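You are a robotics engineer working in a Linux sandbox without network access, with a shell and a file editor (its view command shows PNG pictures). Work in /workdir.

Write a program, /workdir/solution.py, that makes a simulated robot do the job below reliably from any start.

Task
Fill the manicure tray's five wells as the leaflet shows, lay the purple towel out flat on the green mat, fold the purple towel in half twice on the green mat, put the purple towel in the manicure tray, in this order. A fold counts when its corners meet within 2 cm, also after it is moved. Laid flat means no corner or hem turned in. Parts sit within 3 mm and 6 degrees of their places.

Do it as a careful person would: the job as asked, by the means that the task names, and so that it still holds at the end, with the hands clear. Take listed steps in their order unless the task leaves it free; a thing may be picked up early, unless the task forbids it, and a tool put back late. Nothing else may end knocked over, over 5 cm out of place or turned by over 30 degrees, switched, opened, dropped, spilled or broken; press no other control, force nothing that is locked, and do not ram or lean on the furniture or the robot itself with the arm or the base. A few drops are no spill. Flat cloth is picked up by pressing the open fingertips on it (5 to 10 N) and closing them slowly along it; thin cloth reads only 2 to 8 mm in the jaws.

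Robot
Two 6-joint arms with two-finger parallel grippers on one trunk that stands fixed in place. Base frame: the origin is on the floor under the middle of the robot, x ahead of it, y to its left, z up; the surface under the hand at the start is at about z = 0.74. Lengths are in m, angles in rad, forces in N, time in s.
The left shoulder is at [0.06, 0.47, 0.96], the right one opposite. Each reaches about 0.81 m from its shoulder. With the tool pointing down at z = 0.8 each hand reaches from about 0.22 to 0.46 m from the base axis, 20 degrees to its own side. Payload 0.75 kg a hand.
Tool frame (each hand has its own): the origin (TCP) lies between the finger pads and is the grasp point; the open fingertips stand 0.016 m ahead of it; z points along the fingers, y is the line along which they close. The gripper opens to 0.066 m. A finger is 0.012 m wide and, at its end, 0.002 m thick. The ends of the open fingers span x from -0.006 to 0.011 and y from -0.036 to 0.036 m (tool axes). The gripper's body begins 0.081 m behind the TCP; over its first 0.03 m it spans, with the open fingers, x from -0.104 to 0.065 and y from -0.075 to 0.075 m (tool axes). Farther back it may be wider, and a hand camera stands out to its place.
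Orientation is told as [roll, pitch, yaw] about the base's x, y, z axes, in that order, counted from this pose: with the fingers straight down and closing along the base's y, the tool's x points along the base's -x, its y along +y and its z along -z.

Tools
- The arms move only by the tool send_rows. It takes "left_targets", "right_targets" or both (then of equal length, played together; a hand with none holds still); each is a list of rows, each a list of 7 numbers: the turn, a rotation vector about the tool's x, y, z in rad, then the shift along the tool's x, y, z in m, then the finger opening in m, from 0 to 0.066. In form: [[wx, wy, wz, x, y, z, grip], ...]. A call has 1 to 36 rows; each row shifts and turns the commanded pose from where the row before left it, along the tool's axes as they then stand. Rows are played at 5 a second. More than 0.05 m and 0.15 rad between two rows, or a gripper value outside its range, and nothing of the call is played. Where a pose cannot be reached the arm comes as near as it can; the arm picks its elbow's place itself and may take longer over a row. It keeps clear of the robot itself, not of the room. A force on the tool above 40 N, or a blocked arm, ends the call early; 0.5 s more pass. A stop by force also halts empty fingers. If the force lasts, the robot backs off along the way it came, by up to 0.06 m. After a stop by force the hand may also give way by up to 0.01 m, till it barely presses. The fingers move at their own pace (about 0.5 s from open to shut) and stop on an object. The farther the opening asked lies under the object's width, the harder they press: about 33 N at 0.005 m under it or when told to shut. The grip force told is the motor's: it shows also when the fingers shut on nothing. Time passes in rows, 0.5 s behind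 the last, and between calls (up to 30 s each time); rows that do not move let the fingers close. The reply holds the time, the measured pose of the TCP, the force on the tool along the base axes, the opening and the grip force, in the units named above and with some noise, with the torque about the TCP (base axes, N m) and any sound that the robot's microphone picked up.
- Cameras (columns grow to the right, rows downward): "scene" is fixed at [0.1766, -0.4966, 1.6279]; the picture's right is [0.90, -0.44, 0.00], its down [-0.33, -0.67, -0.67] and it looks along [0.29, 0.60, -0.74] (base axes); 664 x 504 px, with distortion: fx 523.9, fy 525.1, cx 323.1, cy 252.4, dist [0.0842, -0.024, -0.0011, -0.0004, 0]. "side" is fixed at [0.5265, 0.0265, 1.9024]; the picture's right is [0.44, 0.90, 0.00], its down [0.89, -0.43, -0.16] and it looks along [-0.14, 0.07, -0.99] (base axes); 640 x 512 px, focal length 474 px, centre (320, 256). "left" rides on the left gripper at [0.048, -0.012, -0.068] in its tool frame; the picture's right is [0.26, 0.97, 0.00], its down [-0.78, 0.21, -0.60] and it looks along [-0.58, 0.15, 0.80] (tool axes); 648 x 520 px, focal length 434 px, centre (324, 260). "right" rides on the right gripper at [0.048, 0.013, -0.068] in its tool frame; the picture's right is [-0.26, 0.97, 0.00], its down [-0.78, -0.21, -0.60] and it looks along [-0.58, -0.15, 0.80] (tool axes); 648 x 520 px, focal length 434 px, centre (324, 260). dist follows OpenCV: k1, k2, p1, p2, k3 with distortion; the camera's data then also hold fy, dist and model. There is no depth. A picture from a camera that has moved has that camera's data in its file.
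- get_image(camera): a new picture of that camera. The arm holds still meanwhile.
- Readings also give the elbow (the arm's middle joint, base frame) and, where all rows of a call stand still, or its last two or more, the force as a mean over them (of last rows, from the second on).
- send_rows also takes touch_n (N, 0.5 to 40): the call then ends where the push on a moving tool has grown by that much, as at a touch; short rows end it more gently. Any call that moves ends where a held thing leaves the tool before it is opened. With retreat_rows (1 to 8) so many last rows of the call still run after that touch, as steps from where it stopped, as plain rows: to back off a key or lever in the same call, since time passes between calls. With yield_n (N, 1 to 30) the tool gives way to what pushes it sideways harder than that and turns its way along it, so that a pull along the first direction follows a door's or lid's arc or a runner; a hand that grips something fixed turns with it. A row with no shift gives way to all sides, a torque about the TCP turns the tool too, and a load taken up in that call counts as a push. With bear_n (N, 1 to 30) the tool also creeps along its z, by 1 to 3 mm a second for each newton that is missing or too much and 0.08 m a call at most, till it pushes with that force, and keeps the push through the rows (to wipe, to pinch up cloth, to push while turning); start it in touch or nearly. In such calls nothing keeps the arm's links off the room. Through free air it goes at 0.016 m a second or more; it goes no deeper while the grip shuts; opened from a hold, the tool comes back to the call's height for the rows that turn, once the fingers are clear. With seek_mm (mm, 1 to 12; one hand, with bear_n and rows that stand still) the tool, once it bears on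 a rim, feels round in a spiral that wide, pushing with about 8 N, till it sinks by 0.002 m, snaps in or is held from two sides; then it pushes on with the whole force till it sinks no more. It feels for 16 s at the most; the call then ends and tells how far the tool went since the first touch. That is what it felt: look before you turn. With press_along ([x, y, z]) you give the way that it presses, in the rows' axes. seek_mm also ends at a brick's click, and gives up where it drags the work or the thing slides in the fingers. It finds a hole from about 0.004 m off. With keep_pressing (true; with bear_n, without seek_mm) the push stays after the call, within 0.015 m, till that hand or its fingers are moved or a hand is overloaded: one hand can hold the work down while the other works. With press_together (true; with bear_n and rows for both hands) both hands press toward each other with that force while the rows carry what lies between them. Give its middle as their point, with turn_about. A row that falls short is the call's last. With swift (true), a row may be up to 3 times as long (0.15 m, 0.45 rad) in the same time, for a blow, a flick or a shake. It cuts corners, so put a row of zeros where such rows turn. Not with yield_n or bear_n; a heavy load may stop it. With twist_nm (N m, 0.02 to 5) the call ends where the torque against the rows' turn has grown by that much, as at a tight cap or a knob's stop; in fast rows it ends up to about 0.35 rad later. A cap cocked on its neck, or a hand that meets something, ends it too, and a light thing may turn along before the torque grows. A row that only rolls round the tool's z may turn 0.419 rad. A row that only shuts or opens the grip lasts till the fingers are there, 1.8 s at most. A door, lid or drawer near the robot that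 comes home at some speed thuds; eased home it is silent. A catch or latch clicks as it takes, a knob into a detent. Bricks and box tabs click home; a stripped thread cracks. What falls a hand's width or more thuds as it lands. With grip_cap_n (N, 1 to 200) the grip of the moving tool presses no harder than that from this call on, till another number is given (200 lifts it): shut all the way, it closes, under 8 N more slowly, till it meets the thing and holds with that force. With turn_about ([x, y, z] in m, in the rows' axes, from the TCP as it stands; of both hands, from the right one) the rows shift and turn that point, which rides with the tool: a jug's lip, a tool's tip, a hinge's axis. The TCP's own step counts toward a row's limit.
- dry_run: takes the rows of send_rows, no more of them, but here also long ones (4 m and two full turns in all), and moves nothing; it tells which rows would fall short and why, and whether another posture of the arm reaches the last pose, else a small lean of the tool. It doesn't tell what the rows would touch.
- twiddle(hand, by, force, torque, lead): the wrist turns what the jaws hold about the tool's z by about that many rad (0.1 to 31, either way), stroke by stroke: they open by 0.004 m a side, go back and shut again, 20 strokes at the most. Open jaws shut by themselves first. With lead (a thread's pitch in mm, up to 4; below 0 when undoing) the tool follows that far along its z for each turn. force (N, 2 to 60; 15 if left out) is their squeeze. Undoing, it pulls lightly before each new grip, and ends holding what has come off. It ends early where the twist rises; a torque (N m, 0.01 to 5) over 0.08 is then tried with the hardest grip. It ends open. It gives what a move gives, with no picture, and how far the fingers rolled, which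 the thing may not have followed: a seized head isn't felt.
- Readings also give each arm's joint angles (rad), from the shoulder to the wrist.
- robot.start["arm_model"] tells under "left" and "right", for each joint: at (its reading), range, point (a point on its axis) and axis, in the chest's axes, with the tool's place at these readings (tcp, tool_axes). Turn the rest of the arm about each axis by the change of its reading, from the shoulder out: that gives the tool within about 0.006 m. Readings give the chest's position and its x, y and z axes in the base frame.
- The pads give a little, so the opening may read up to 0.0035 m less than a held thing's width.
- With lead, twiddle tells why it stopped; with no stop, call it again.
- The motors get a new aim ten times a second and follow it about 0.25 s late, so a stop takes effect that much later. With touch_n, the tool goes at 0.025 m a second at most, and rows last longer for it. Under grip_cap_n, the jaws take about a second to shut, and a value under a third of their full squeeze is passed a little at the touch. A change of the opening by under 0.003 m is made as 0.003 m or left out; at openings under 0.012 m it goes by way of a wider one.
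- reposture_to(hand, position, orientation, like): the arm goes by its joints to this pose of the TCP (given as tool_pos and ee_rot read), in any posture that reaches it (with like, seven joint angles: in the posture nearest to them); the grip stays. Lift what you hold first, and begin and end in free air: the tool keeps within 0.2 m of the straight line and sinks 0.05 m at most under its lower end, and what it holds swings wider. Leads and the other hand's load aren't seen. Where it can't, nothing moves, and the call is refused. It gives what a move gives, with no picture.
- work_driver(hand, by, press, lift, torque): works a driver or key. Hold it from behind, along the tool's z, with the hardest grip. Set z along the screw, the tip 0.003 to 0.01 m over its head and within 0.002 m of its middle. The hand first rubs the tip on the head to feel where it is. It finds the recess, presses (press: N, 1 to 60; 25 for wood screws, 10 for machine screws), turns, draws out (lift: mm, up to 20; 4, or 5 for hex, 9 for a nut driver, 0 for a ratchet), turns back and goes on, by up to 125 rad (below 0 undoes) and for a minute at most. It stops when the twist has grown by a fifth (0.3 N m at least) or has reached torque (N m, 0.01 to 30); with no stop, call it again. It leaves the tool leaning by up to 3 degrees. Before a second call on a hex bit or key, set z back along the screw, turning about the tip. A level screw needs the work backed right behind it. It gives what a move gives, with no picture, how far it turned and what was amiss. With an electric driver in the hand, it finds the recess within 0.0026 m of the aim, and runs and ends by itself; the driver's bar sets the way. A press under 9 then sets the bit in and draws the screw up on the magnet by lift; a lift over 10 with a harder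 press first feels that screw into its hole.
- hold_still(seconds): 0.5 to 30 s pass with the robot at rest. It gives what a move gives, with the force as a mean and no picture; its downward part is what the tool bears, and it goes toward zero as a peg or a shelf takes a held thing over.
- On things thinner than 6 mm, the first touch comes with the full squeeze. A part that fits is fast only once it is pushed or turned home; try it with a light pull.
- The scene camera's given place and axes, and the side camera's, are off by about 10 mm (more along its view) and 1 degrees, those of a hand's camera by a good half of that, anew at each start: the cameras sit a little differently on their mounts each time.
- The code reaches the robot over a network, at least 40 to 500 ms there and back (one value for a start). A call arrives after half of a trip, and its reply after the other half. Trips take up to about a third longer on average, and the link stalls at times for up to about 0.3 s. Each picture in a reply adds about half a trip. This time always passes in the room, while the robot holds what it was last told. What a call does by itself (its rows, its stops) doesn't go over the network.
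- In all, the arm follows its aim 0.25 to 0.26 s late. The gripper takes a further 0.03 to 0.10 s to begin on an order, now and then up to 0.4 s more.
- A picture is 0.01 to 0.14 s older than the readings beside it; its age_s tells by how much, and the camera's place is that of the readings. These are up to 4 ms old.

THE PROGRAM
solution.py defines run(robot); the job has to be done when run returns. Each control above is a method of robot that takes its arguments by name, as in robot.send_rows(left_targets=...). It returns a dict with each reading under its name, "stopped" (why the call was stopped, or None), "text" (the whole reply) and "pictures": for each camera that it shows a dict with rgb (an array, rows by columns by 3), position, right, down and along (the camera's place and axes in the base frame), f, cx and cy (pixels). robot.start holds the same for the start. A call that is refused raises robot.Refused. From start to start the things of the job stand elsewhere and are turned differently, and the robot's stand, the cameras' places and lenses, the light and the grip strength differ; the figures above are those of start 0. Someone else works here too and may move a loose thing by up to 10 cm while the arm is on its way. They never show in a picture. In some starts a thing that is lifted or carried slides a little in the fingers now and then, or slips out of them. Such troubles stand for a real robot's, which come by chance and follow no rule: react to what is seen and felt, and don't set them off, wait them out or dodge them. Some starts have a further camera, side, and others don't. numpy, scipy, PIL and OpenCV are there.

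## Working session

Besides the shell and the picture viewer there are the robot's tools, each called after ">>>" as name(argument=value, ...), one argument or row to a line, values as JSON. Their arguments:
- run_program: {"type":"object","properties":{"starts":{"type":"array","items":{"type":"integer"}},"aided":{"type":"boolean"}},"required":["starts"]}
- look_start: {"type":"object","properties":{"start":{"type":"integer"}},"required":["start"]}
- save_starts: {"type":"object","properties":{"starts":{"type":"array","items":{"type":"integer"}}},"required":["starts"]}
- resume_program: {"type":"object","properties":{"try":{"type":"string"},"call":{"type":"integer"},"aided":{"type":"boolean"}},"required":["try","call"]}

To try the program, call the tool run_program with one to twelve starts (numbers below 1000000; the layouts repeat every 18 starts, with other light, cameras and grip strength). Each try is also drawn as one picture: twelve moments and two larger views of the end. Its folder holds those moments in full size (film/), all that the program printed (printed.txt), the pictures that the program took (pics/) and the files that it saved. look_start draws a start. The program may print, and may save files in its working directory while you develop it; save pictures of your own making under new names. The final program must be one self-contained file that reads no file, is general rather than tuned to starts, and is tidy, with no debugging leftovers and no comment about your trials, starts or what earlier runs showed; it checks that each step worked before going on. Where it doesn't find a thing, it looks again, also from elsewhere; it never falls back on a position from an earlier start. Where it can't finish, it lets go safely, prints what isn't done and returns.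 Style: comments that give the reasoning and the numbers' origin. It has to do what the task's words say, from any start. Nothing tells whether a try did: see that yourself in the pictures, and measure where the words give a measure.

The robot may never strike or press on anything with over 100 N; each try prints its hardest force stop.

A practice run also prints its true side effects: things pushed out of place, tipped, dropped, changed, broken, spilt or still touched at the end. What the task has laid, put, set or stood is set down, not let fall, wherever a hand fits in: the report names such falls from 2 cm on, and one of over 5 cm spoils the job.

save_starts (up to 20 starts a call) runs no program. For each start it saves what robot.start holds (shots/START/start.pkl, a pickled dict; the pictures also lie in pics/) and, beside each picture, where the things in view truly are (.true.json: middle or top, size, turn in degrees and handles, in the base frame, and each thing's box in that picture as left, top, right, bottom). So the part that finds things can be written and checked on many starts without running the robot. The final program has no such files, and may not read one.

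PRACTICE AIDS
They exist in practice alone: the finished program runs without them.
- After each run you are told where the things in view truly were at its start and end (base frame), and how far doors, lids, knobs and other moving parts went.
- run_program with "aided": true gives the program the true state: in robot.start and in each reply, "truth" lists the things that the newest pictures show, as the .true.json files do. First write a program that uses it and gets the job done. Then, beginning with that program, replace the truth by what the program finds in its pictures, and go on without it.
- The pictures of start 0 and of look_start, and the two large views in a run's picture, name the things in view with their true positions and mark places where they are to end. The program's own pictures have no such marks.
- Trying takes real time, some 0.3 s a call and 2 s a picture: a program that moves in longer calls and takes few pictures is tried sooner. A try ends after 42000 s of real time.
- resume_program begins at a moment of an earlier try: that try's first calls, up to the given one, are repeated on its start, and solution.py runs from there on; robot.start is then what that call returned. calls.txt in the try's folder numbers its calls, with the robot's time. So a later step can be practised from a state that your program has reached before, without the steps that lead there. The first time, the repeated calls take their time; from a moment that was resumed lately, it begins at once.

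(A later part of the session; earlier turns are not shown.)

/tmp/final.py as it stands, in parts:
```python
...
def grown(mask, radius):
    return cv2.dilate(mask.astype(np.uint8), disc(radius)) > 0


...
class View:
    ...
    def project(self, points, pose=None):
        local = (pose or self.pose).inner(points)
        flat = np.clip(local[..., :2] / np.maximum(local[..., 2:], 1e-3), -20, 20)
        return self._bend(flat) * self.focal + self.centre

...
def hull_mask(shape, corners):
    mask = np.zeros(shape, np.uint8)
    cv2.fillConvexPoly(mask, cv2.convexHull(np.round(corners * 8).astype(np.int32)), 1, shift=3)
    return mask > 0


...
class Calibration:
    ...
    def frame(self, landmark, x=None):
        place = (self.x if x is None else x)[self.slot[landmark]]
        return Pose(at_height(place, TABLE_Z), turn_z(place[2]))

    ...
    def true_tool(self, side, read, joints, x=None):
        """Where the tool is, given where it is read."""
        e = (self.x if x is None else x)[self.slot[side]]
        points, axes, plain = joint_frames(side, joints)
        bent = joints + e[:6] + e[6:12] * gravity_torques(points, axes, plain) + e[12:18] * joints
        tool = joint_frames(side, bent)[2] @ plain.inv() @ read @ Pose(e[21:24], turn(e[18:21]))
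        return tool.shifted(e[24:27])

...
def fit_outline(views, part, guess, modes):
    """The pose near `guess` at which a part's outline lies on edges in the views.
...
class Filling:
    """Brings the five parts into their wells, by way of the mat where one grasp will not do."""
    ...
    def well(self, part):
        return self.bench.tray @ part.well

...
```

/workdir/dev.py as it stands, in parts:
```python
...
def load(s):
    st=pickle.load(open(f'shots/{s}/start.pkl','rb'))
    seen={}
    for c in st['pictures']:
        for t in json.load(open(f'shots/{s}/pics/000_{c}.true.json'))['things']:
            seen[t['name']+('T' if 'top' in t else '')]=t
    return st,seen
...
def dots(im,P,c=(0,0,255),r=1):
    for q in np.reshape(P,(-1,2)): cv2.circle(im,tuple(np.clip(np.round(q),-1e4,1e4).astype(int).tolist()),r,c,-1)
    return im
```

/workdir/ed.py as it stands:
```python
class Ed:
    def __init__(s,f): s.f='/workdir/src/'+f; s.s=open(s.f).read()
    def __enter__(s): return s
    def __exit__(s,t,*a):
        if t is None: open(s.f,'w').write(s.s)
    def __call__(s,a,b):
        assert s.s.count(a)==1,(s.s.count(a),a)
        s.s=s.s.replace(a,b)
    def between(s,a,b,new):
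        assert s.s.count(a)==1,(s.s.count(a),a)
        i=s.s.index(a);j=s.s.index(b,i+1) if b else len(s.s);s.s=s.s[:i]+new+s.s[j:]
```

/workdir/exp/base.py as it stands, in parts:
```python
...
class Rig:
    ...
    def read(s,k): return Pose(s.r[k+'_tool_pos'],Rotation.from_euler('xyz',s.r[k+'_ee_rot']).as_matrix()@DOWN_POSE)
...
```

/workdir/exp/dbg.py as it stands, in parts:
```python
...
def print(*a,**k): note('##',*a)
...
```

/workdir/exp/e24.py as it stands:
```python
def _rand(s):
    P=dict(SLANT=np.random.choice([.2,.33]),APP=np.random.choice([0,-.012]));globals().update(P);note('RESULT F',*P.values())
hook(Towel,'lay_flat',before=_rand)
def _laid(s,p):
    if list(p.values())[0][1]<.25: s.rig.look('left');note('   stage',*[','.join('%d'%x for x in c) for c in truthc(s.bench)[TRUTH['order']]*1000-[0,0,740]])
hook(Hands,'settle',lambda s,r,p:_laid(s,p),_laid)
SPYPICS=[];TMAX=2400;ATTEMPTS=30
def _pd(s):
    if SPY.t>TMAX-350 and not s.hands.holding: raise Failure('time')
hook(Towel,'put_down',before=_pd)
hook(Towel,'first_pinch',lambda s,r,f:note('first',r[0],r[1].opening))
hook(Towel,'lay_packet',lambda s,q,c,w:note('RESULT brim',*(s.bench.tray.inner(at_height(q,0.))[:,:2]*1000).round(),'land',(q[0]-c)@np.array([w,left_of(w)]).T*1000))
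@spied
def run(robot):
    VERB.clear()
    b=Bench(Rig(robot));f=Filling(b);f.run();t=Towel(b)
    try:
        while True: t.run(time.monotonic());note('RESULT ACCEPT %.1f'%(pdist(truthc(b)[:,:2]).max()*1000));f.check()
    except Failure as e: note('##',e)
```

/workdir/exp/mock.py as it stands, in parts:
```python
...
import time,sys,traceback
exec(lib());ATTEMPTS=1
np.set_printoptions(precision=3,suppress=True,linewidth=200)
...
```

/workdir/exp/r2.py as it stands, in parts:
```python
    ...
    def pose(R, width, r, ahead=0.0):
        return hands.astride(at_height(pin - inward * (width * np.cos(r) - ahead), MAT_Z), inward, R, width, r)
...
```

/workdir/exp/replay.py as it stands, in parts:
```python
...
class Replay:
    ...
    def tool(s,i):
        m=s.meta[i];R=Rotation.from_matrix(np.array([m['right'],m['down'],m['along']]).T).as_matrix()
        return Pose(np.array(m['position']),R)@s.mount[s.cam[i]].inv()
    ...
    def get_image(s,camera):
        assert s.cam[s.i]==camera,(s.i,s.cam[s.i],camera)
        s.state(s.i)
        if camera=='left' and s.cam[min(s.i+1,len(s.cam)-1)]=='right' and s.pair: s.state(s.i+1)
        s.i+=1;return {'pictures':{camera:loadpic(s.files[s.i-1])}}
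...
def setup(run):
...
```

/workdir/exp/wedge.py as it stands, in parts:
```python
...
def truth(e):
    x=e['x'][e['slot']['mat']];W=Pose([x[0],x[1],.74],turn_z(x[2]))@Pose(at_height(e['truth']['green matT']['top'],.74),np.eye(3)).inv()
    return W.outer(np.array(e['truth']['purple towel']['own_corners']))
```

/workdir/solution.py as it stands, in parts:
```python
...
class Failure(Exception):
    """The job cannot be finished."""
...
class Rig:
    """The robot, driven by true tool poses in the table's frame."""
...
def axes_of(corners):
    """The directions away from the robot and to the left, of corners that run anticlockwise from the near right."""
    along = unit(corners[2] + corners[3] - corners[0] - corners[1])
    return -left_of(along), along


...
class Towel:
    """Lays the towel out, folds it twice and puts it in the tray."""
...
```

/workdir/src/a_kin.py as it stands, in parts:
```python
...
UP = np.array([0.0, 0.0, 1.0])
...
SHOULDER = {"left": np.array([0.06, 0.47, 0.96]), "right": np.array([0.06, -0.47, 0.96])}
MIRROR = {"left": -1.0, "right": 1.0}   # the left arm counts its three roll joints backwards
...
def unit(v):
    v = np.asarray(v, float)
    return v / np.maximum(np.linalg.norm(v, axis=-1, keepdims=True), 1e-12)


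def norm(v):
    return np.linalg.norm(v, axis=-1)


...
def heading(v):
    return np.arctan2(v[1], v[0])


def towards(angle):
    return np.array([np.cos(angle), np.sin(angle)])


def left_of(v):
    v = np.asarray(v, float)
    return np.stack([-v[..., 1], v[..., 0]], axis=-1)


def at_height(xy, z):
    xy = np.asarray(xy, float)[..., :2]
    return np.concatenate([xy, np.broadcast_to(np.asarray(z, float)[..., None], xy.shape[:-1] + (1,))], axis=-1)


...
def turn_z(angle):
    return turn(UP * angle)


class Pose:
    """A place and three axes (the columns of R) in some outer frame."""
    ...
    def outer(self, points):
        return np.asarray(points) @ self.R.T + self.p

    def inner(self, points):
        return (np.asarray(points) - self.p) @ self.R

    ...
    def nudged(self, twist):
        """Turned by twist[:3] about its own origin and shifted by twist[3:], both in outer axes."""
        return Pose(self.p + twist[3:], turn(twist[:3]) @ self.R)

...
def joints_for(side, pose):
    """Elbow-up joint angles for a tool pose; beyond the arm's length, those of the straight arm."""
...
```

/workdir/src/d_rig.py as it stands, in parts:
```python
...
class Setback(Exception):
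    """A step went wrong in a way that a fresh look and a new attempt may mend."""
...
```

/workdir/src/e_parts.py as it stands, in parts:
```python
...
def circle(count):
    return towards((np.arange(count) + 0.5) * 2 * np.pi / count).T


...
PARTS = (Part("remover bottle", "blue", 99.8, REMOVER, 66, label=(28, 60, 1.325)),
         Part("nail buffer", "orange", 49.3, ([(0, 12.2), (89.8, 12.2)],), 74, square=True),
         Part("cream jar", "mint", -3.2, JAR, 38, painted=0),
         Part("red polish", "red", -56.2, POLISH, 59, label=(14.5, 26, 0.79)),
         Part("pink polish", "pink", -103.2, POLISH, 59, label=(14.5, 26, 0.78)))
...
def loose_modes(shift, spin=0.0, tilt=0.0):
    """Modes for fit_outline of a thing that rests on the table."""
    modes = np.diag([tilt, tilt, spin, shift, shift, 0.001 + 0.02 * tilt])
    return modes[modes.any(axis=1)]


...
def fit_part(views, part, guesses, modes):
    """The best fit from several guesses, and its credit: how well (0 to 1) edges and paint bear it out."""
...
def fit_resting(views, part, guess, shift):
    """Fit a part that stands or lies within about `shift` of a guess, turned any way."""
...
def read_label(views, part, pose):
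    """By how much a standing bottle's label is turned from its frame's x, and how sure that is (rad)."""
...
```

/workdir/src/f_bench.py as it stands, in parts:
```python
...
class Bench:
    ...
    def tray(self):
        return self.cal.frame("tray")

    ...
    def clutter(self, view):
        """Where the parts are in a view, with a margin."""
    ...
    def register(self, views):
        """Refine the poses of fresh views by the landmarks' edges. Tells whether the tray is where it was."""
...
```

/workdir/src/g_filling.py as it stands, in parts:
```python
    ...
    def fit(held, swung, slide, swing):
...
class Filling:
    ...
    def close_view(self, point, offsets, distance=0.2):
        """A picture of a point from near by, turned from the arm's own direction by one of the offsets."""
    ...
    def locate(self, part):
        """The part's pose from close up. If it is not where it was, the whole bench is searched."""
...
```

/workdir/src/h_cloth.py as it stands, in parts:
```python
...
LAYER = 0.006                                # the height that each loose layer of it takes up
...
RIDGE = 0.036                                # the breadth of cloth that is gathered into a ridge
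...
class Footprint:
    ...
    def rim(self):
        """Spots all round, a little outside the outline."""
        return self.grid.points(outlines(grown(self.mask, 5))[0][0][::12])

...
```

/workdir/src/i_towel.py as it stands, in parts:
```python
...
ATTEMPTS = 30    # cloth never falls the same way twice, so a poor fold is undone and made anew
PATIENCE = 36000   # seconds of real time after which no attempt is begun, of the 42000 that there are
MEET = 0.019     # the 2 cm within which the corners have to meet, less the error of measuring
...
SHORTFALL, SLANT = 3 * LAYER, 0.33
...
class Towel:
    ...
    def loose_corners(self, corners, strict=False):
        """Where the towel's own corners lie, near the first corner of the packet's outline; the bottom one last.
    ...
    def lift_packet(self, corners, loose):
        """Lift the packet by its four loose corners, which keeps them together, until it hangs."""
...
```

View /workdir/v/m.png

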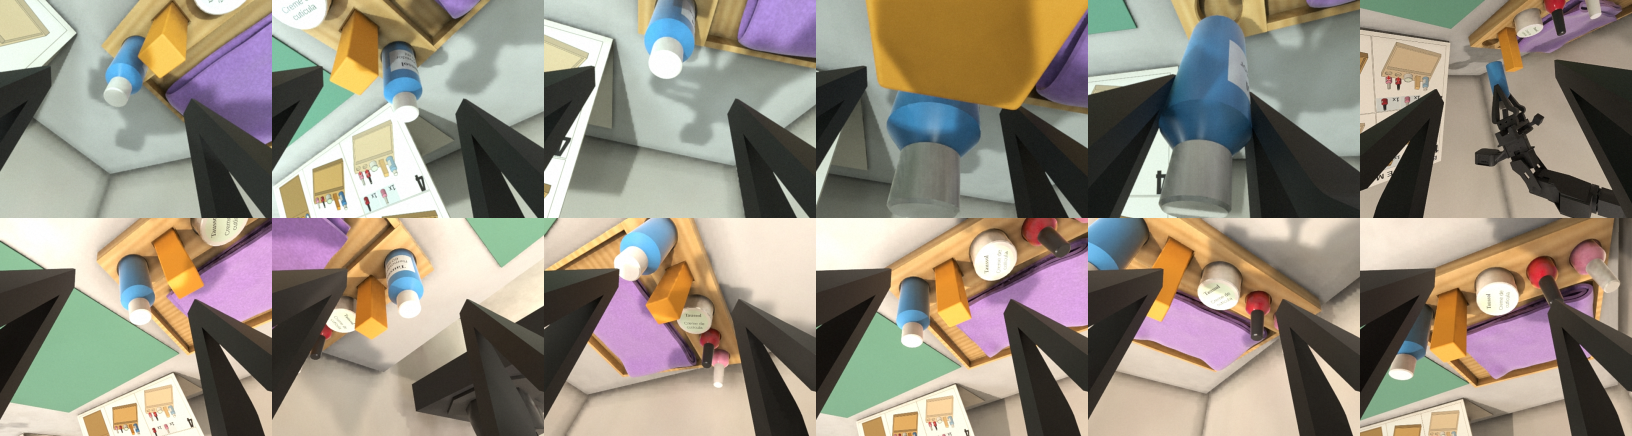

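```bash
cd /workdir && sed -n 238,278p src/e_parts.py; python3 - <<'EOF'
from ed import Ed
with Ed('f_bench.py') as r:
    r('''    def clutter(self, view):
        """Where the parts are in a view, with a margin."""
''','''    def clutter(self, view, parts=PARTS):
        """Where these parts are in a view, with a margin."""
''')
    r('''            if view.pose.inner(points)[:, 2].min() > 0.01:
                mask |= hull_mask(view.shape, view.project(points))
        return grown(mask, 5)
''','''            if part in parts and view.pose.inner(points)[:, 2].min() > 0.01:
                mask |= hull_mask(view.shape, view.project(points))
        return grown(mask, 5)

    def hide_nearer(self, views, part):
        """Mask the parts that stand in front of one, so that their outlines are not taken for its own."""
        for view in views:
            ranges = {other: norm((pose.p - view.pose.p)[:2]) for other, pose in self.places.items()}
            view.hidden |= self.clutter(view, [other for other in ranges if ranges[other] < ranges[part] - 0.01])
''')
EOF
cat > exp/z4.py <<'EOF'
exec(open('exp/replay.py').read())
LAST=dict(zip(range(1016,1028),(195,0,315,428,588,392,389,246,249,154,538,0)))
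for s in os.environ['S'].split():
    rb,rig,B,view=setup('109_start'+s);F=Filling(B);n=len(rb.files)
    B.places={p:B.tray@p.well for p in PARTS}
    def target(i):
        k=rb.cam[i]
        if k not in SHOULDER: return None
        t=rb.tool(i);t=rig.cal.true_tool(k,t,joints_for(k,t));eye=t.outer(rig.cal.told_mount[k].p);w=t.R@unit([-.4,-.1*MIRROR[k],.9])
        d=np.array([F.well(p).outer(UP*p.height/2)-eye for p in PARTS]);off=norm(d-np.outer(d@w,w));j=off.argmin()
        return j if off[j]<.028 and .17<norm(d[j])<.38 else None
    tg=[target(i) for i in range(n)]
    first=next((i for i in range(60,n) if rb.cam[i]=='scene'),n)
    spans=[(first-18,first-2 if first<n else n)]+([(LAST[int(s)]+4,min(n,LAST[int(s)]+(8 if s=='1021' else 13 if s=='1023' else 20)))] if LAST[int(s)] else [])
    for a,b in spans:
        idx=[i for i in range(a,b) if tg[i] is not None];res=[]
        for _ in range(2): B.register([view(i) for i in idx[:4]])
        for j,g in itertools.groupby(idx,key=lambda i:tg[i]):
            g=list(g);part=PARTS[j]
            if len(g)<2: continue
            V=[view(i) for i in g[:2]];B.register(V);B.places={p:B.tray@p.well for p in PARTS};w=F.well(part);o=[]
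            for m in (0,1):
                if m: B.hide_nearer(V,part)
                p,c=fit_resting(V,part,w,.003)
                t,tc=fit_part(V,part,[p]+[p.nudged(np.r_[0.3*x,0,0.004*left_of(x),0.006]) for x in circle(6)],loose_modes(.003,.1,.15)) if c<.75 else (p,0)
                o.append('%.0f/%.0f'%(1000*norm(w.inner(p.p)),100*c)+('/T%.0f@%.2f'%(100*tc,np.arccos(t.R[2,2])) if tc else '')+('/L%.0f~%.0f'%tuple(np.degrees(read_label(V,part,p)).clip(-99,99)) if part.label else ''))
            res.append('%s%d %s>%s'%(part.name[:3],g[0],*o))
        print(s,' | '.join(res),flush=True)
EOF
export OMP_NUM_THREADS=1 OPENBLAS_NUM_THREADS=1
S="1021 1016 1017 1018 1019 1020" python3 - < exp/z4.py & S="1023 1022 1024 1025 1026 1027" python3 - < exp/z4.py; wait
```

```text
            pose, credit = fit_resting(best_views(views, guess.outer(part.middle), 4), part, guess, 0.004)
            credit *= 1.0 if upright(guess) else 0.9   # likelier to be standing than to have fallen over
            if credit > best[0]:
                best = (credit, pose)
        if best[0] > 0.65:
            break
    return best[1], best[0]


def read_label(views, part, pose):
    """By how much a standing bottle's label is turned from its frame's x, and how sure that is (rad)."""
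    low, high, half = part.label
    ring = circle(720)
    angles = heading(ring.T)
    votes, hue = np.zeros(len(ring)), unit(np.cos(np.radians(PAINTS[part.paint][0] - np.array([0, 120, 240]))))
    # Three rows on the label, and one each just below and above it, where the paint runs all round.
    heights = np.r_[low + np.array([0.2, 0.5, 0.8]) * (high - low), high + 0.002, low - 0.003]
    if np.all(np.abs(views[0].tray.inner(pose.p)) < LANDMARKS["tray"] * [0.5, 0.5, 0.7]):
        heights = heights[:-1]   # a well hides the lowest row
    for view in best_views(views, pose.outer(part.middle), 6):
        own, support = fit_outline([view], part, pose, loose_modes(0.001))
        pixels = view.project(own.outer([at_height(ring * part.radius, z) for z in heights]))
        facing = ring @ unit(own.inner(view.pose.p) - UP * high)[:2]
        # At a grazing angle the gloss makes the paint look as pale as the label.
        clear = (facing > 0.33) & view.shows(pixels).all(axis=0) & (support > 0.45)
        colours = np.log(sample(view.rgb, pixels) + 0.02)
        tints = colours - colours.mean(axis=-1, keepdims=True)
        clear &= np.all(tints[3:] @ hue > np.maximum(0.9 * norm(tints[3:]), 0.6 * PAINTS[part.paint][2]), axis=0)
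        paint = tints[3:].mean(axis=0)
        alike = (tints[:3] * unit(paint)).sum(axis=-1)
        # In the shade the label takes on the wood's tint, so any tint but the paint's speaks for it.
        alike -= norm(tints[:3] - alike[..., None] * unit(paint))
        paleness = 1 - alike.max(axis=0) / (0.5 * norm(paint) + 1e-3)   # a neighbour may hide the lower rows
        if part.paint == "blue":   # the orange buffer's glow greys that paint too, but adds far less red than the label
            redder = colours[:3, :, 0].max(axis=0) - colours[3:, :, 0].mean(axis=0)
            paleness = np.minimum(paleness, redder / (norm(paint) + 1e-3) - 0.95)
        votes += clear * np.clip(2 * paleness, -1, 1) * (facing * 0.001 / view.pixel_size(pose.p)) ** 2
    scores = (np.abs(wrap(angles[:, None] - angles)) < half) @ votes
    plausible = scores > scores.max() - 1.5
    middle = heading(ring[plausible].mean(axis=0))
    return middle, np.abs(wrap(angles[plausible] - middle)).max()
1023 rem105 1/97/L1~4>1/97/L1~4 | nai107 1/97>1/97 | cre109 1/61/T64@0.29>1/61/T64@0.29 | red111 3/86/L32~60>3/86/L32~60 | pin114 3/99/L54~70>3/99/L48~76
1021 rem107 1/95/L15~15>1/96/L-0~1 | nai111 2/93>2/93 | cre113 2/56/T63@0.24>2/56/T62@0.23 | red115 2/95/L3~1>2/95/L3~1 | pin117 0/99/L-2~1>0/99/L-2~1
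1021 rem397 1/93/L27~1>1/93/L1~1
1023 rem251 0/97/L19~39>0/97/L19~39 | nai254 1/91>1/91 | cre256 3/50/T73@0.30>3/50/T73@0.30
1016 pin96 1/99/L-3~1>1/99/L-3~1 | rem98 1/95/L-3~1>1/95/L-3~1 | nai100 1/99>1/99 | cre102 1/91>1/91 | red104 1/95/L4~1>1/95/L4~1 | pin106 1/100/L-3~1>1/100/L-3~1
1022 pin106 1/100/L-0~1>1/100/L-0~1 | rem108 1/95/L-4~1>1/96/L-3~1 | nai110 0/99>0/99 | cre112 1/100>1/100 | red114 1/98/L0~2>1/98/L0~2 | pin116 1/99/L-0~1>1/99/L-0~1
1016 rem201 1/92/L-3~1>1/92/L-3~1 | nai203 1/99>1/99 | cre205 1/99>1/99 | red207 1/95/L4~1>1/95/L4~1 | pin209 1/100/L-3~1>1/100/L-3~1
1022 rem395 1/99/L-4~1>1/99/L-4~1 | nai397 1/99>1/99 | cre399 1/94>1/94 | red401 1/97/L1~2>1/97/L1~2 | pin403 1/100/L-0~1>1/100/L-0~1
1017 red97 1/96/L-5~1>1/96/L-5~1 | rem99 2/97/L-0~1>2/97/L-0~1 | nai101 3/92>3/99 | cre103 1/68/T60@0.27>1/93
1024 pin97 1/99/L0~1>1/99/L0~1 | rem99 1/99/L2~1>1/100/L19~22 | nai101 1/100>1/100 | cre103 1/93>1/93 | red105 1/94/L-3~1>1/94/L-3~1 | pin107 1/100/L0~1>1/100/L0~1
1018 pin102 1/98/L-1~1>1/98/L-1~1 | rem104 1/97/L1~2>1/97/L1~2 | nai106 1/98>1/98 | cre108 1/99>1/99 | red110 0/94/L0~2>0/94/L0~2 | pin112 0/99/L-0~1>0/99/L-0~1
1024 rem255 1/99/L2~1>1/100/L21~20 | nai257 1/100>1/100 | cre259 1/86>1/86 | red261 1/96/L-3~1>1/96/L-3~1 | pin263 1/100/L0~1>1/100/L0~1
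1018 rem321 1/95/L1~2>1/95/L1~2 | nai323 1/99>1/99 | cre325 1/99>1/99 | red327 1/92/L1~2>1/92/L1~2 | pin329 0/100/L-1~1>0/100/L-1~1
1025 pin96 1/98/L0~1>1/98/L0~1 | rem98 1/99/L1~1>1/99/L1~1 | nai100 1/96>1/96 | cre102 1/100>1/100 | red104 1/94/L1~1>1/94/L1~1 | pin106 1/100/L0~1>1/100/L0~1
1019 pin92 1/100/L-0~1>1/100/L-0~1 | rem94 1/98/L1~1>1/98/L1~1 | nai96 1/99>1/99 | cre98 1/99>1/99 | red100 1/95/L1~1>1/95/L1~1 | pin102 1/100/L-0~1>1/100/L-0~1
1025 rem160 1/99/L0~1>1/99/L0~1 | nai162 1/99>1/99 | cre164 1/100>1/100 | red166 1/97/L1~1>1/97/L1~1 | pin168 1/100/L0~1>1/100/L0~1
1019 rem434 1/99/L1~1>1/99/L1~1 | nai436 1/99>1/99 | cre438 1/100>1/100 | red440 1/96/L1~2>1/96/L1~2 | pin442 1/99/L0~1>1/99/L0~1
1026 pin98 1/100/L-1~1>1/100/L-1~1 | rem100 0/99/L-0~1>0/99/L-0~1 | nai102 1/96>1/96 | cre104 1/99>1/99 | red106 1/98/L-1~1>1/98/L-1~1 | pin108 1/100/L-0~1>1/100/L-0~1
1020 red98 1/96/L1~1>1/96/L1~1 | rem100 1/99/L-0~1>1/99/L-0~1 | nai102 1/89>1/88 | cre104 1/100>1/100 | red106 1/96/L2~1>1/95/L2~2 | pin108 1/99/L-0~1>1/100/L-0~1
1026 rem544 0/100/L-1~1>0/100/L-1~1 | nai546 1/96>1/96 | cre548 1/100>1/100 | red550 1/95/L-1~2>1/95/L-1~2 | pin552 0/100/L-0~1>0/100/L-0~1
1020 rem592 1/98/L-0~1>1/98/L-0~1 | nai594 2/99>2/99 | cre596 1/100>1/100 | red598 1/95/L0~1>1/95/L1~2 | pin600 1/99/L-1~1>1/99/L-1~1
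1027 pin96 1/98/L0~1>1/98/L0~1 | rem98 1/98/L-3~1>1/99/L5~13 | nai100 1/85>1/85 | cre102 1/74/T72@0.03>1/74/T72@0.03 | red104 1/98/L-1~1>1/98/L-1~1 | pin106 1/95/L0~1>1/95/L0~1
```

```bash
cd /workdir && cat > exp/z5.py <<'EOF'
exec(open('exp/replay.py').read())
ims=[]
for s,a in (('1023',256),('1021',113)):
    rb,rig,B,view=setup('109_start'+s);F=Filling(B)
    B.places={p:B.tray@p.well for p in PARTS}
    for _ in range(2): B.register([view(i) for i in range(a-4,a)])
    V=[view(a),view(a+1)];B.register(V);part=PARTS[2];w=F.well(part)
    p,c=fit_resting(V,part,w,.003);t,tc=fit_part(V,part,[p]+[p.nudged(np.r_[0.3*x,0,0.004*left_of(x),0.006]) for x in circle(6)],loose_modes(.003,.1,.15))
    print(c,tc,fit_outline(V,part,w,loose_modes(.003))[1],fit_outline(V,part,t,loose_modes(.001))[1],[fit_outline([v],part,w,loose_modes(.003))[1] for v in V])
    for j,v in enumerate(V):
        im=cv2.resize(cv2.imread(rb.files[a+j]),None,fx=2.5,fy=2.5,interpolation=cv2.INTER_CUBIC)
        for q,col in ((p,(0,0,255)),(t,(255,0,0))): dots(im,2.5*v.project(q.outer(rim(v,part,q)[0]))+.75,col,2)
        ims.append(cv2.getRectSubPix(im,(380,380),tuple(map(float,2.5*v.project([p.outer(UP*.025)])[0]))))
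cv2.imwrite('v/m.png',np.hstack(ims))
EOF
python3 - < exp/z5.py
```

```text
0.49032258064516127 0.6979166666666666 0.49032258064516127 0.7083333333333334 [0.5263157894736842, 0.5584415584415584]
0.5359477124183006 0.6075949367088608 0.5359477124183006 0.6265822784810127 [0.7368421052631579, 0.37662337662337664]
```

View /workdir/v/m.png

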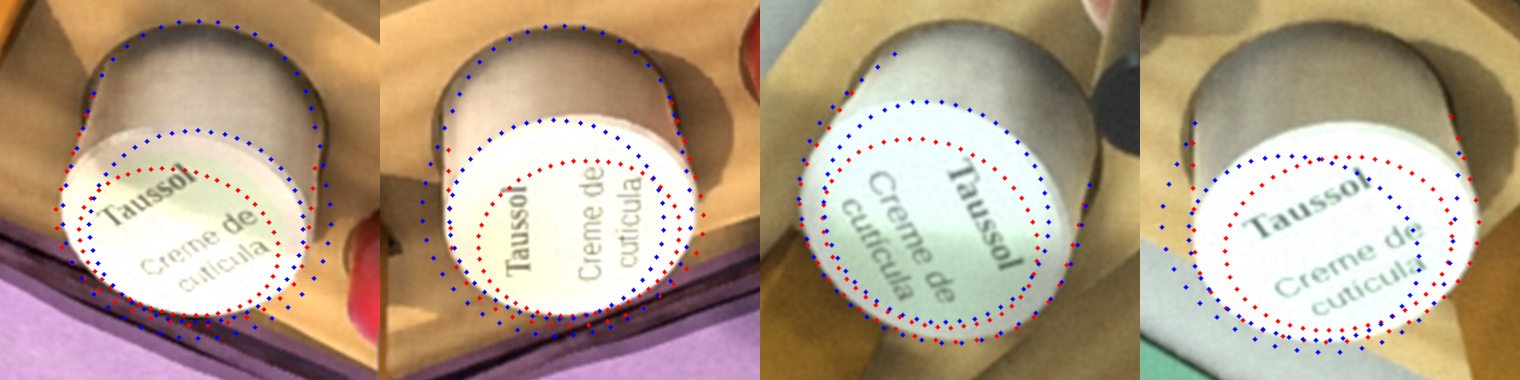

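```bash
cd /workdir && python3 - <<'EOF'
from ed import Ed
with Ed('f_bench.py') as r:
    r('''    def clutter(self, view, parts=PARTS):
''','''    def clutter(self, view, parts=PARTS, margin=0.005):
''')
    r('''part.skin + 0.005 * unit(''','''part.skin + margin * unit(''')
    r('''            view.hidden |= self.clutter(view, [other for other in ranges if ranges[other] < ranges[part] - 0.01])
''','''            view.hidden |= self.clutter(view, [other for other in ranges if ranges[other] < ranges[part] - 0.01], 0.002)
''')
with Ed('g_filling.py') as r:
    r('''                seated = self.seated(part, self.locate(part))
''','''                seated = self.seen_seated(part)
''')
    r('''    def seated(self, part, pose):
''','''    def seen_seated(self, part):
        """Whether a part is in its well. One that is about there must look amiss from several sides to count as not."""
        well = self.well(part)
        for swing in (0.8, 0.3, 1.3):
            pose = self.locate(part, swing)
            if self.seated(part, pose):
                return True
            if norm(pose.p - well.p) > 0.025:
                break
            self.bench.places[part] = Pose(well.p, turn_z(heading(pose.R[:, 0])))
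        self.bench.places[part] = pose
        return False

    def seated(self, part, pose):
''')
    r('''    def locate(self, part):
        """The part's pose from close up. If it is not where it was, the whole bench is searched."""
''','''    def locate(self, part, swing):
        """The part's pose from close up, `swing` radians to either side. If it is not there, the bench is searched."""
''')
    r('''            views = self.close_view(middle, (0.8, 0.4, 0.0)) + self.close_view(middle, (-0.8, -0.4, 1.4))
            if not self.bench.register(views) and not search:
                continue
''','''            views = self.close_view(middle, (swing, swing / 2, 0.0)) + self.close_view(middle, (-swing, -swing / 2, 1.4))
            if not self.bench.register(views) and not search:
                continue
            self.bench.hide_nearer(views, part)
''')
    r('''            if tilted_credit > credit + 0.15 and tilted.R[2, 2] < np.cos(0.08):
                pose, credit = tilted, tilted_credit
''','''            if norm(pose.p - self.well(part).p) < 0.005:
                # Glare on the jar's lid takes half of its edges, and the well's brim lends some to a false fit.
                credit += 0.13
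            if tilted_credit > credit + 0.15 and tilted.R[2, 2] < np.cos(0.08):
                pose, credit = tilted, tilted_credit
''')
    r('''            views = views + self.close_view(middle, offsets)
''','''            views = views + self.close_view(middle, offsets)
            self.bench.hide_nearer(views, part)
''')
with Ed('i_towel.py') as r:
    r('''ATTEMPTS = 30 ''','''ATTEMPTS = 40 ''')
    r('''MEET = 0.019     # the 2 cm within which the corners have to meet, less the error of measuring
''','''MEET = 0.02      # the corners have to meet within this
OVERSIZE, SCATTER = 0.001, 0.0015   # blur makes them look that much farther apart than they are, give or take that
''')
    r('''def check_meeting(loose, where):
    spread = pdist(loose).max()
    if spread > MEET:
        raise Setback(f"its corners lie {1000 * spread:.0f} mm apart {where}")


''','')
    r('''        bench.heap = None

    def run(self, began):
        for _ in range(ATTEMPTS):
            try:
''','''        self.slant, self.folds = SLANT, 0
        self.spent = 0.0   # the share of the attempts or of the time that is used up
        bench.heap = None

    def run(self, began):
        for attempt in range(ATTEMPTS):
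            self.spent = max(attempt / ATTEMPTS, (time.monotonic() - began) / PATIENCE)
            if self.spent > 1:
                break
            try:
''')
    r('''            if time.monotonic() - began > PATIENCE:
                break
''','')
    r('''towards(heading(away) - SLANT))''','''towards(heading(away) - self.slant))''')
    r('''{side: -SLANT for side in SHOULDER}''','''{side: -self.slant for side in SHOULDER}''')
    r('''inset = 0.051 * away''','''inset = 0.054 * away''')
    r('''    def loose_corners(self, corners, strict=False):
        """Where the towel's own corners lie, near the first corner of the packet's outline; the bottom one last.

        The second layer may droop over the bottom one and pass for it. With `strict` both have to be seen.
        """
''','''    def loose_corners(self, corners):
        """Look at the towel's own corners, which lie near the first corner of the packet's outline."""
''')
    r.between('''        if strict and not any(peep >''','''    # ---- putting away ----''','''        whole = any(peep > peeps.min() + 0.003 for peep in peeps[:len(lowest)])
        # A third layer that droops makes a corner on the ground too, so that the second passes for the bottom one.
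        whole &= upper[:, 2].min() > -1.2 * LAYER or lower[:, 1].max() - found[:, 1].min() > SHORTFALL / 2 + SCATTER
        places = frame.outer(at_height(np.vstack([upper[:, :2], lower[np.argsort(lower.sum(axis=1))]]), 0.0))[:, :2]
        return Corners(places, upper[-1, 1] - lower[:, 1].max(), whole)

    def check_meeting(self, loose, where):
        """Corners that only just meet may not in truth. That margin is given up as the chances run out."""
        spread = pdist(loose.places).max() - OVERSIZE
        if spread > MEET - SCATTER * max(0.0, 1 - 2 * self.spent):
            raise Setback(f"its corners lie {1000 * spread:.0f} mm apart {where}")

    def learn_slant(self, loose):
        """Towels differ in stiffness, so the slant is trimmed until top and bottom share the shortfall evenly."""
        # The way to the tray draws the top one out by 3 mm. The slant moves it one way and the bottom one the other.
        wanted = np.clip(loose.top_short - 0.003, -0.022, 0.022) / (2 * RIDGE)
        # One fold scatters twice as much as towels differ, so the first guess weighs as much as four folds.
        self.folds += 1
        self.slant = np.clip(self.slant + wanted / (self.folds + 4), 0.2, 0.5)

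''')
    r('''def round_about(point, radius):''','''# The towel's own corners on the twice folded packet: their places (the bottom one last), by how much
# the top one falls short of the bottom one, and whether that one is surely among them.
Corners = collections.namedtuple("Corners", "places top_short whole")


def round_about(point, radius):''')
    r('''SHORTFALL, SLANT = 3 * LAYER, 0.33


''','''SHORTFALL, SLANT = 3 * LAYER, 0.33

''')
    r('''            upper = upper[np.argsort(upper @ [0.7, 0.7, 1.0]), :2]
''','''            upper = upper[np.argsort(upper @ [0.7, 0.7, 1.0])]
''')
    r('''        check_meeting(loose, "on the mat")
''','''        self.learn_slant(loose)
        self.check_meeting(loose, "on the mat")
''')
    r('''        self.lift_packet(corners, loose)
''','''        self.lift_packet(corners, loose.places)
''')
    r('''        check_meeting(self.loose_corners(corners, strict=True), "in the tray")
''','''        loose = self.loose_corners(corners)
        self.check_meeting(loose, "in the tray")
        if not loose.whole:
            if self.spent < 0.5:   # later on, a new fold is less likely to turn out well than this one is to be right
                raise Setback("its bottom corner is hidden")
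            print("towel: the corners that show meet, but the bottom one is hidden and could not be measured")
''')
EOF
grep -n "putting away ----" -B32 src/i_towel.py | cut -c1-110 | head -50; grep -n "truth" exp/dbg.py | head -5; awk 'length>126{print FILENAME": "FNR": "length}' src/*.py
export OMP_NUM_THREADS=1 OPENBLAS_NUM_THREADS=1
sed -i 's/^exec(lib());ATTEMPTS=1/exec(lib());ATTEMPTS=1;SLANT=float(os.environ.get("SL",.33))/' exp/mock.py
(S="1021 1017 1024 1027" python3 - < exp/z4.py | sed 's/| nai[^|]*//; s/| red.*//'; SL=0.2 S="3 5" python3 - < exp/mock.py 2>&1 | grep -v views | cut -c1-150) & SL=0.5 S="3 0 9" python3 - < exp/mock.py 2>&1 | grep -v views| cut -c1-150; wait
```

```text
335-        for least in PLAINNESS:
336-            found = candidates[plainness > least]
337-            upper = found[found[:, 2] > -2 * LAYER]
338-            upper = upper[np.argsort(upper @ [0.7, 0.7, 1.0])]
339-            lower = np.vstack([found[found[:, 2] <= -2 * LAYER, :2], lowest])
340-            # Top and bottom share the shortfall. If half of that is missing, a fainter corner was overloo
341-            if len(upper) > 1 and len(lower) and upper[-1, 1] + lower[:, 1].max() - 2 * upper[:-1, 1].min(
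342-                break
343-        else:
344-            raise Setback("its corners cannot be made out")
345-        # Being short, the bottom layer can only peep out beside the second one's long hem.
346-        peeps = np.vstack([lowest, found[found[:, 2] < -1.5 * LAYER, :2]]) @ [-1, 1]
347-        whole = any(peep > peeps.min() + 0.003 for peep in peeps[:len(lowest)])
348-        # A third layer that droops makes a corner on the ground too, so that the second passes for the bo
349-        whole &= upper[:, 2].min() > -1.2 * LAYER or lower[:, 1].max() - found[:, 1].min() > SHORTFALL / 2
350-        places = frame.outer(at_height(np.vstack([upper[:, :2], lower[np.argsort(lower.sum(axis=1))]]), 0.
351-        return Corners(places, upper[-1, 1] - lower[:, 1].max(), whole)
352-
353-    def check_meeting(self, loose, where):
354-        """Corners that only just meet may not in truth. That margin is given up as the chances run out.""
355-        spread = pdist(loose.places).max() - OVERSIZE
356-        if spread > MEET - SCATTER * max(0.0, 1 - 2 * self.spent):
357-            raise Setback(f"its corners lie {1000 * spread:.0f} mm apart {where}")
358-
359-    def learn_slant(self, loose):
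360-        """Towels differ in stiffness, so the slant is trimmed until top and bottom share the shortfall ev
361-        # The way to the tray draws the top one out by 3 mm. The slant moves it one way and the bottom one
362-        wanted = np.clip(loose.top_short - 0.003, -0.022, 0.022) / (2 * RIDGE)
363-        # One fold scatters twice as much as towels differ, so the first guess weighs as much as four fold
364-        self.folds += 1
365-        self.slant = np.clip(self.slant + wanted / (self.folds + 4), 0.2, 0.5)
366-
367:    # ---- putting away ----
7:    for t in r.get('truth') or []: TRUTH[t['name']+('T' if 'top' in t else '')]=t
14:            ex={k:r[k] for k in r if k not in s.start and 'allow' not in k and 'mean' not in k and k not in('taken','truth','stops so far')}
27:    v.idx=len(LOG); e=dict(n=SPY.n,cam=camera,pic=p,truth=dict(TRUTH),x=self.cal.x.copy(),slot=self.cal.slot,tools={k:(self.tool(k).p,self.tool(k).R,self.width(k)) for k in SHOULDER})
52:def vs_truth(b,part,pose):
69:hook(Filling,'locate',lambda s,r,p:note('locate',p.name,r.p*1000,LAST,*vs_truth(s.bench,p,r)))
1021 rem107 1/95/L15~15>1/96/L-0~1 | cre113 2/56/T63@0.24>2/56/T61@0.25 
1021 rem397 1/93/L27~1>1/93/L1~1
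1017 red97 1/96/L-5~1>1/96/L-5~1 | rem99 2/97/L-0~1>2/97/L-0~1 | cre103 1/68/T60@0.27>1/92
1024 pin97 1/99/L0~1>1/99/L0~1 | rem99 1/99/L2~1>1/100/L2~1 | cre103 1/93>1/93 
1024 rem255 1/99/L2~1>1/100/L2~1 | cre259 1/86>1/86 
1027 pin96 1/98/L0~1>1/98/L0~1 | rem98 1/98/L-3~1>1/99/L-3~1 | cre102 1/74/T72@0.03>1/74/T72@0.03 
   first left 0.0 0.038
start 3 0.561 0.07 t 425 cpu 14
   first left 0.0 0.038
start 5 0.511 0.12 t 424 cpu 13
   first left 0.0 0.038
start 3 0.561 0.07 t 423 cpu 14
   first left 0.0 0.038
start 0 0.461 0.17 t 428 cpu 12
   first left 0.01944 0.038
start 9 0.511 0.07 t 424 cpu 15
```

```bash
cd /workdir && python3 - <<'EOF'
from ed import Ed
with Ed('g_filling.py') as r:
    r('''        well = self.well(part)
        for swing in (0.8, 0.3, 1.3):
            pose = self.locate(part, swing)
''','''        for swing in (0.8, 0.3, 1.3):
            pose, well = self.locate(part, swing), self.well(part)
''')
EOF
cat > exp/e25.py <<'EOF'


# ---- experiment: one attempt, every fold is carried on into the tray ----
_run=run
def run(robot):
    global ATTEMPTS,SLANT
    ATTEMPTS=1;t0=time.monotonic()
    tr=[t for t in robot.start['truth'] if 'tray' in t['name'] and 'centre' in t][0]['centre']
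    known={(.643,.477):.5,(.646,.513):.5,(.521,.48):.5,(.522,.474):.5,(.589,.523):.5,(.622,.486):.2}
    SLANT=next((v for k,v in known.items() if norm(np.subtract(k,tr[:2]))<.002),.33)
    print('slant',SLANT)
    play=Rig._play
    def guard(s,*a):
        if time.monotonic()-t0>3150: raise Failure('experiment time')
        return play(s,*a)
    Rig._play=guard
    lc=Towel.loose_corners
    def loose(s,c):
        try:
            C=np.array([t for t in robot.get_image(camera='scene')['truth']+robot.get_image(camera='left')['truth']+robot.get_image(camera='right')['truth'] if 'purple towel' in t['name']][-1]['corners'])
            C=np.roll(C,-C[:,2].argmax(),0);C=C if C[1,2]>C[3,2] else C[[0,3,2,1]]
            print('true',*['%d,%d'%tuple(np.round(1000*(p-C[0])[:2]@np.array(axes_of(c)).T)) for p in C[1:]],'=%.0f'%(1000*pdist(C[:,:2]).max()),end=' ')
        except Exception as e: print('no truth',e)
        r=lc(s,c);print('seen %.0f top_short %.0f'%(1000*pdist(r.places).max(),1000*r.top_short),r.whole);s.spent=.9;return r
    Towel.loose_corners=loose
    cm=Towel.check_meeting
    def meeting(s,l,w):
        try: cm(s,l,w)
        except Setback:
            if pdist(l.places).max()>.032: raise
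    Towel.check_meeting=meeting
    lo=Filling.locate
    def locate(s,p,sw):
        if sw!=.8: print('again',p.name,sw)
        return lo(s,p,sw)
    Filling.locate=locate
    pk=Filling.pick
    def pick(s,p,d):
        if norm(s.bench.places[p].p-s.well(p).p)<.03: print('repick',p.name)
        return pk(s,p,d)
    Filling.pick=pick
    _run(robot)
EOF
cat src/*.py > final_2.py; cat src/*.py exp/e25.py > solution.py; python3 -c "
import solution,json
print([{k:v for k,v in t.items() if k in('name','centre','top','corners')} for t in json.load(open('shots/0/pics/000_scene.true.json'))['things'] if 'tray' in t['name'] or 'towel' in t['name']])"; grep -n "TRUTH\[" exp/dbg.py exp/e24.py | cut -c1-170 | head -5
```

```text
[{'name': 'manicure tray', 'centre': [0.509, 0.556, 0.751]}, {'name': 'purple towel', 'centre': [0.526, -0.167, 0.762], 'corners': [[0.409, -0.086, 0.764], [0.522, -0.273, 0.749], [0.602, -0.267, 0.743], [0.54, -0.022, 0.747]]}, {'name': 'manicure tray', 'top': [0.478, 0.555, 0.746]}]
exp/dbg.py:7:    for t in r.get('truth') or []: TRUTH[t['name']+('T' if 'top' in t else '')]=t
exp/dbg.py:50:    W=b.mat@Pose(at_height(TRUTH['green matT']['top'],.74),np.eye(3)).inv();t=TRUTH[NM[part]]
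exp/dbg.py:80:    W=s.mat@Pose(at_height(TRUTH['green matT']['top'],.74),np.eye(3)).inv() if TRUTH else None
exp/dbg.py:83:        t=W.inv()@s.tray;tt=TRUTH['manicure tray'];note('   reg',r,'tray err',(t.p-tt['centre'])[:2]*1000,'%.1f'%(np.degrees(heading(t.R[:,0]))-tt['yaw']),t
exp/dbg.py:145:    W=b.mat@Pose(at_height(TRUTH['green matT']['top'],.74),np.eye(3)).inv()
```

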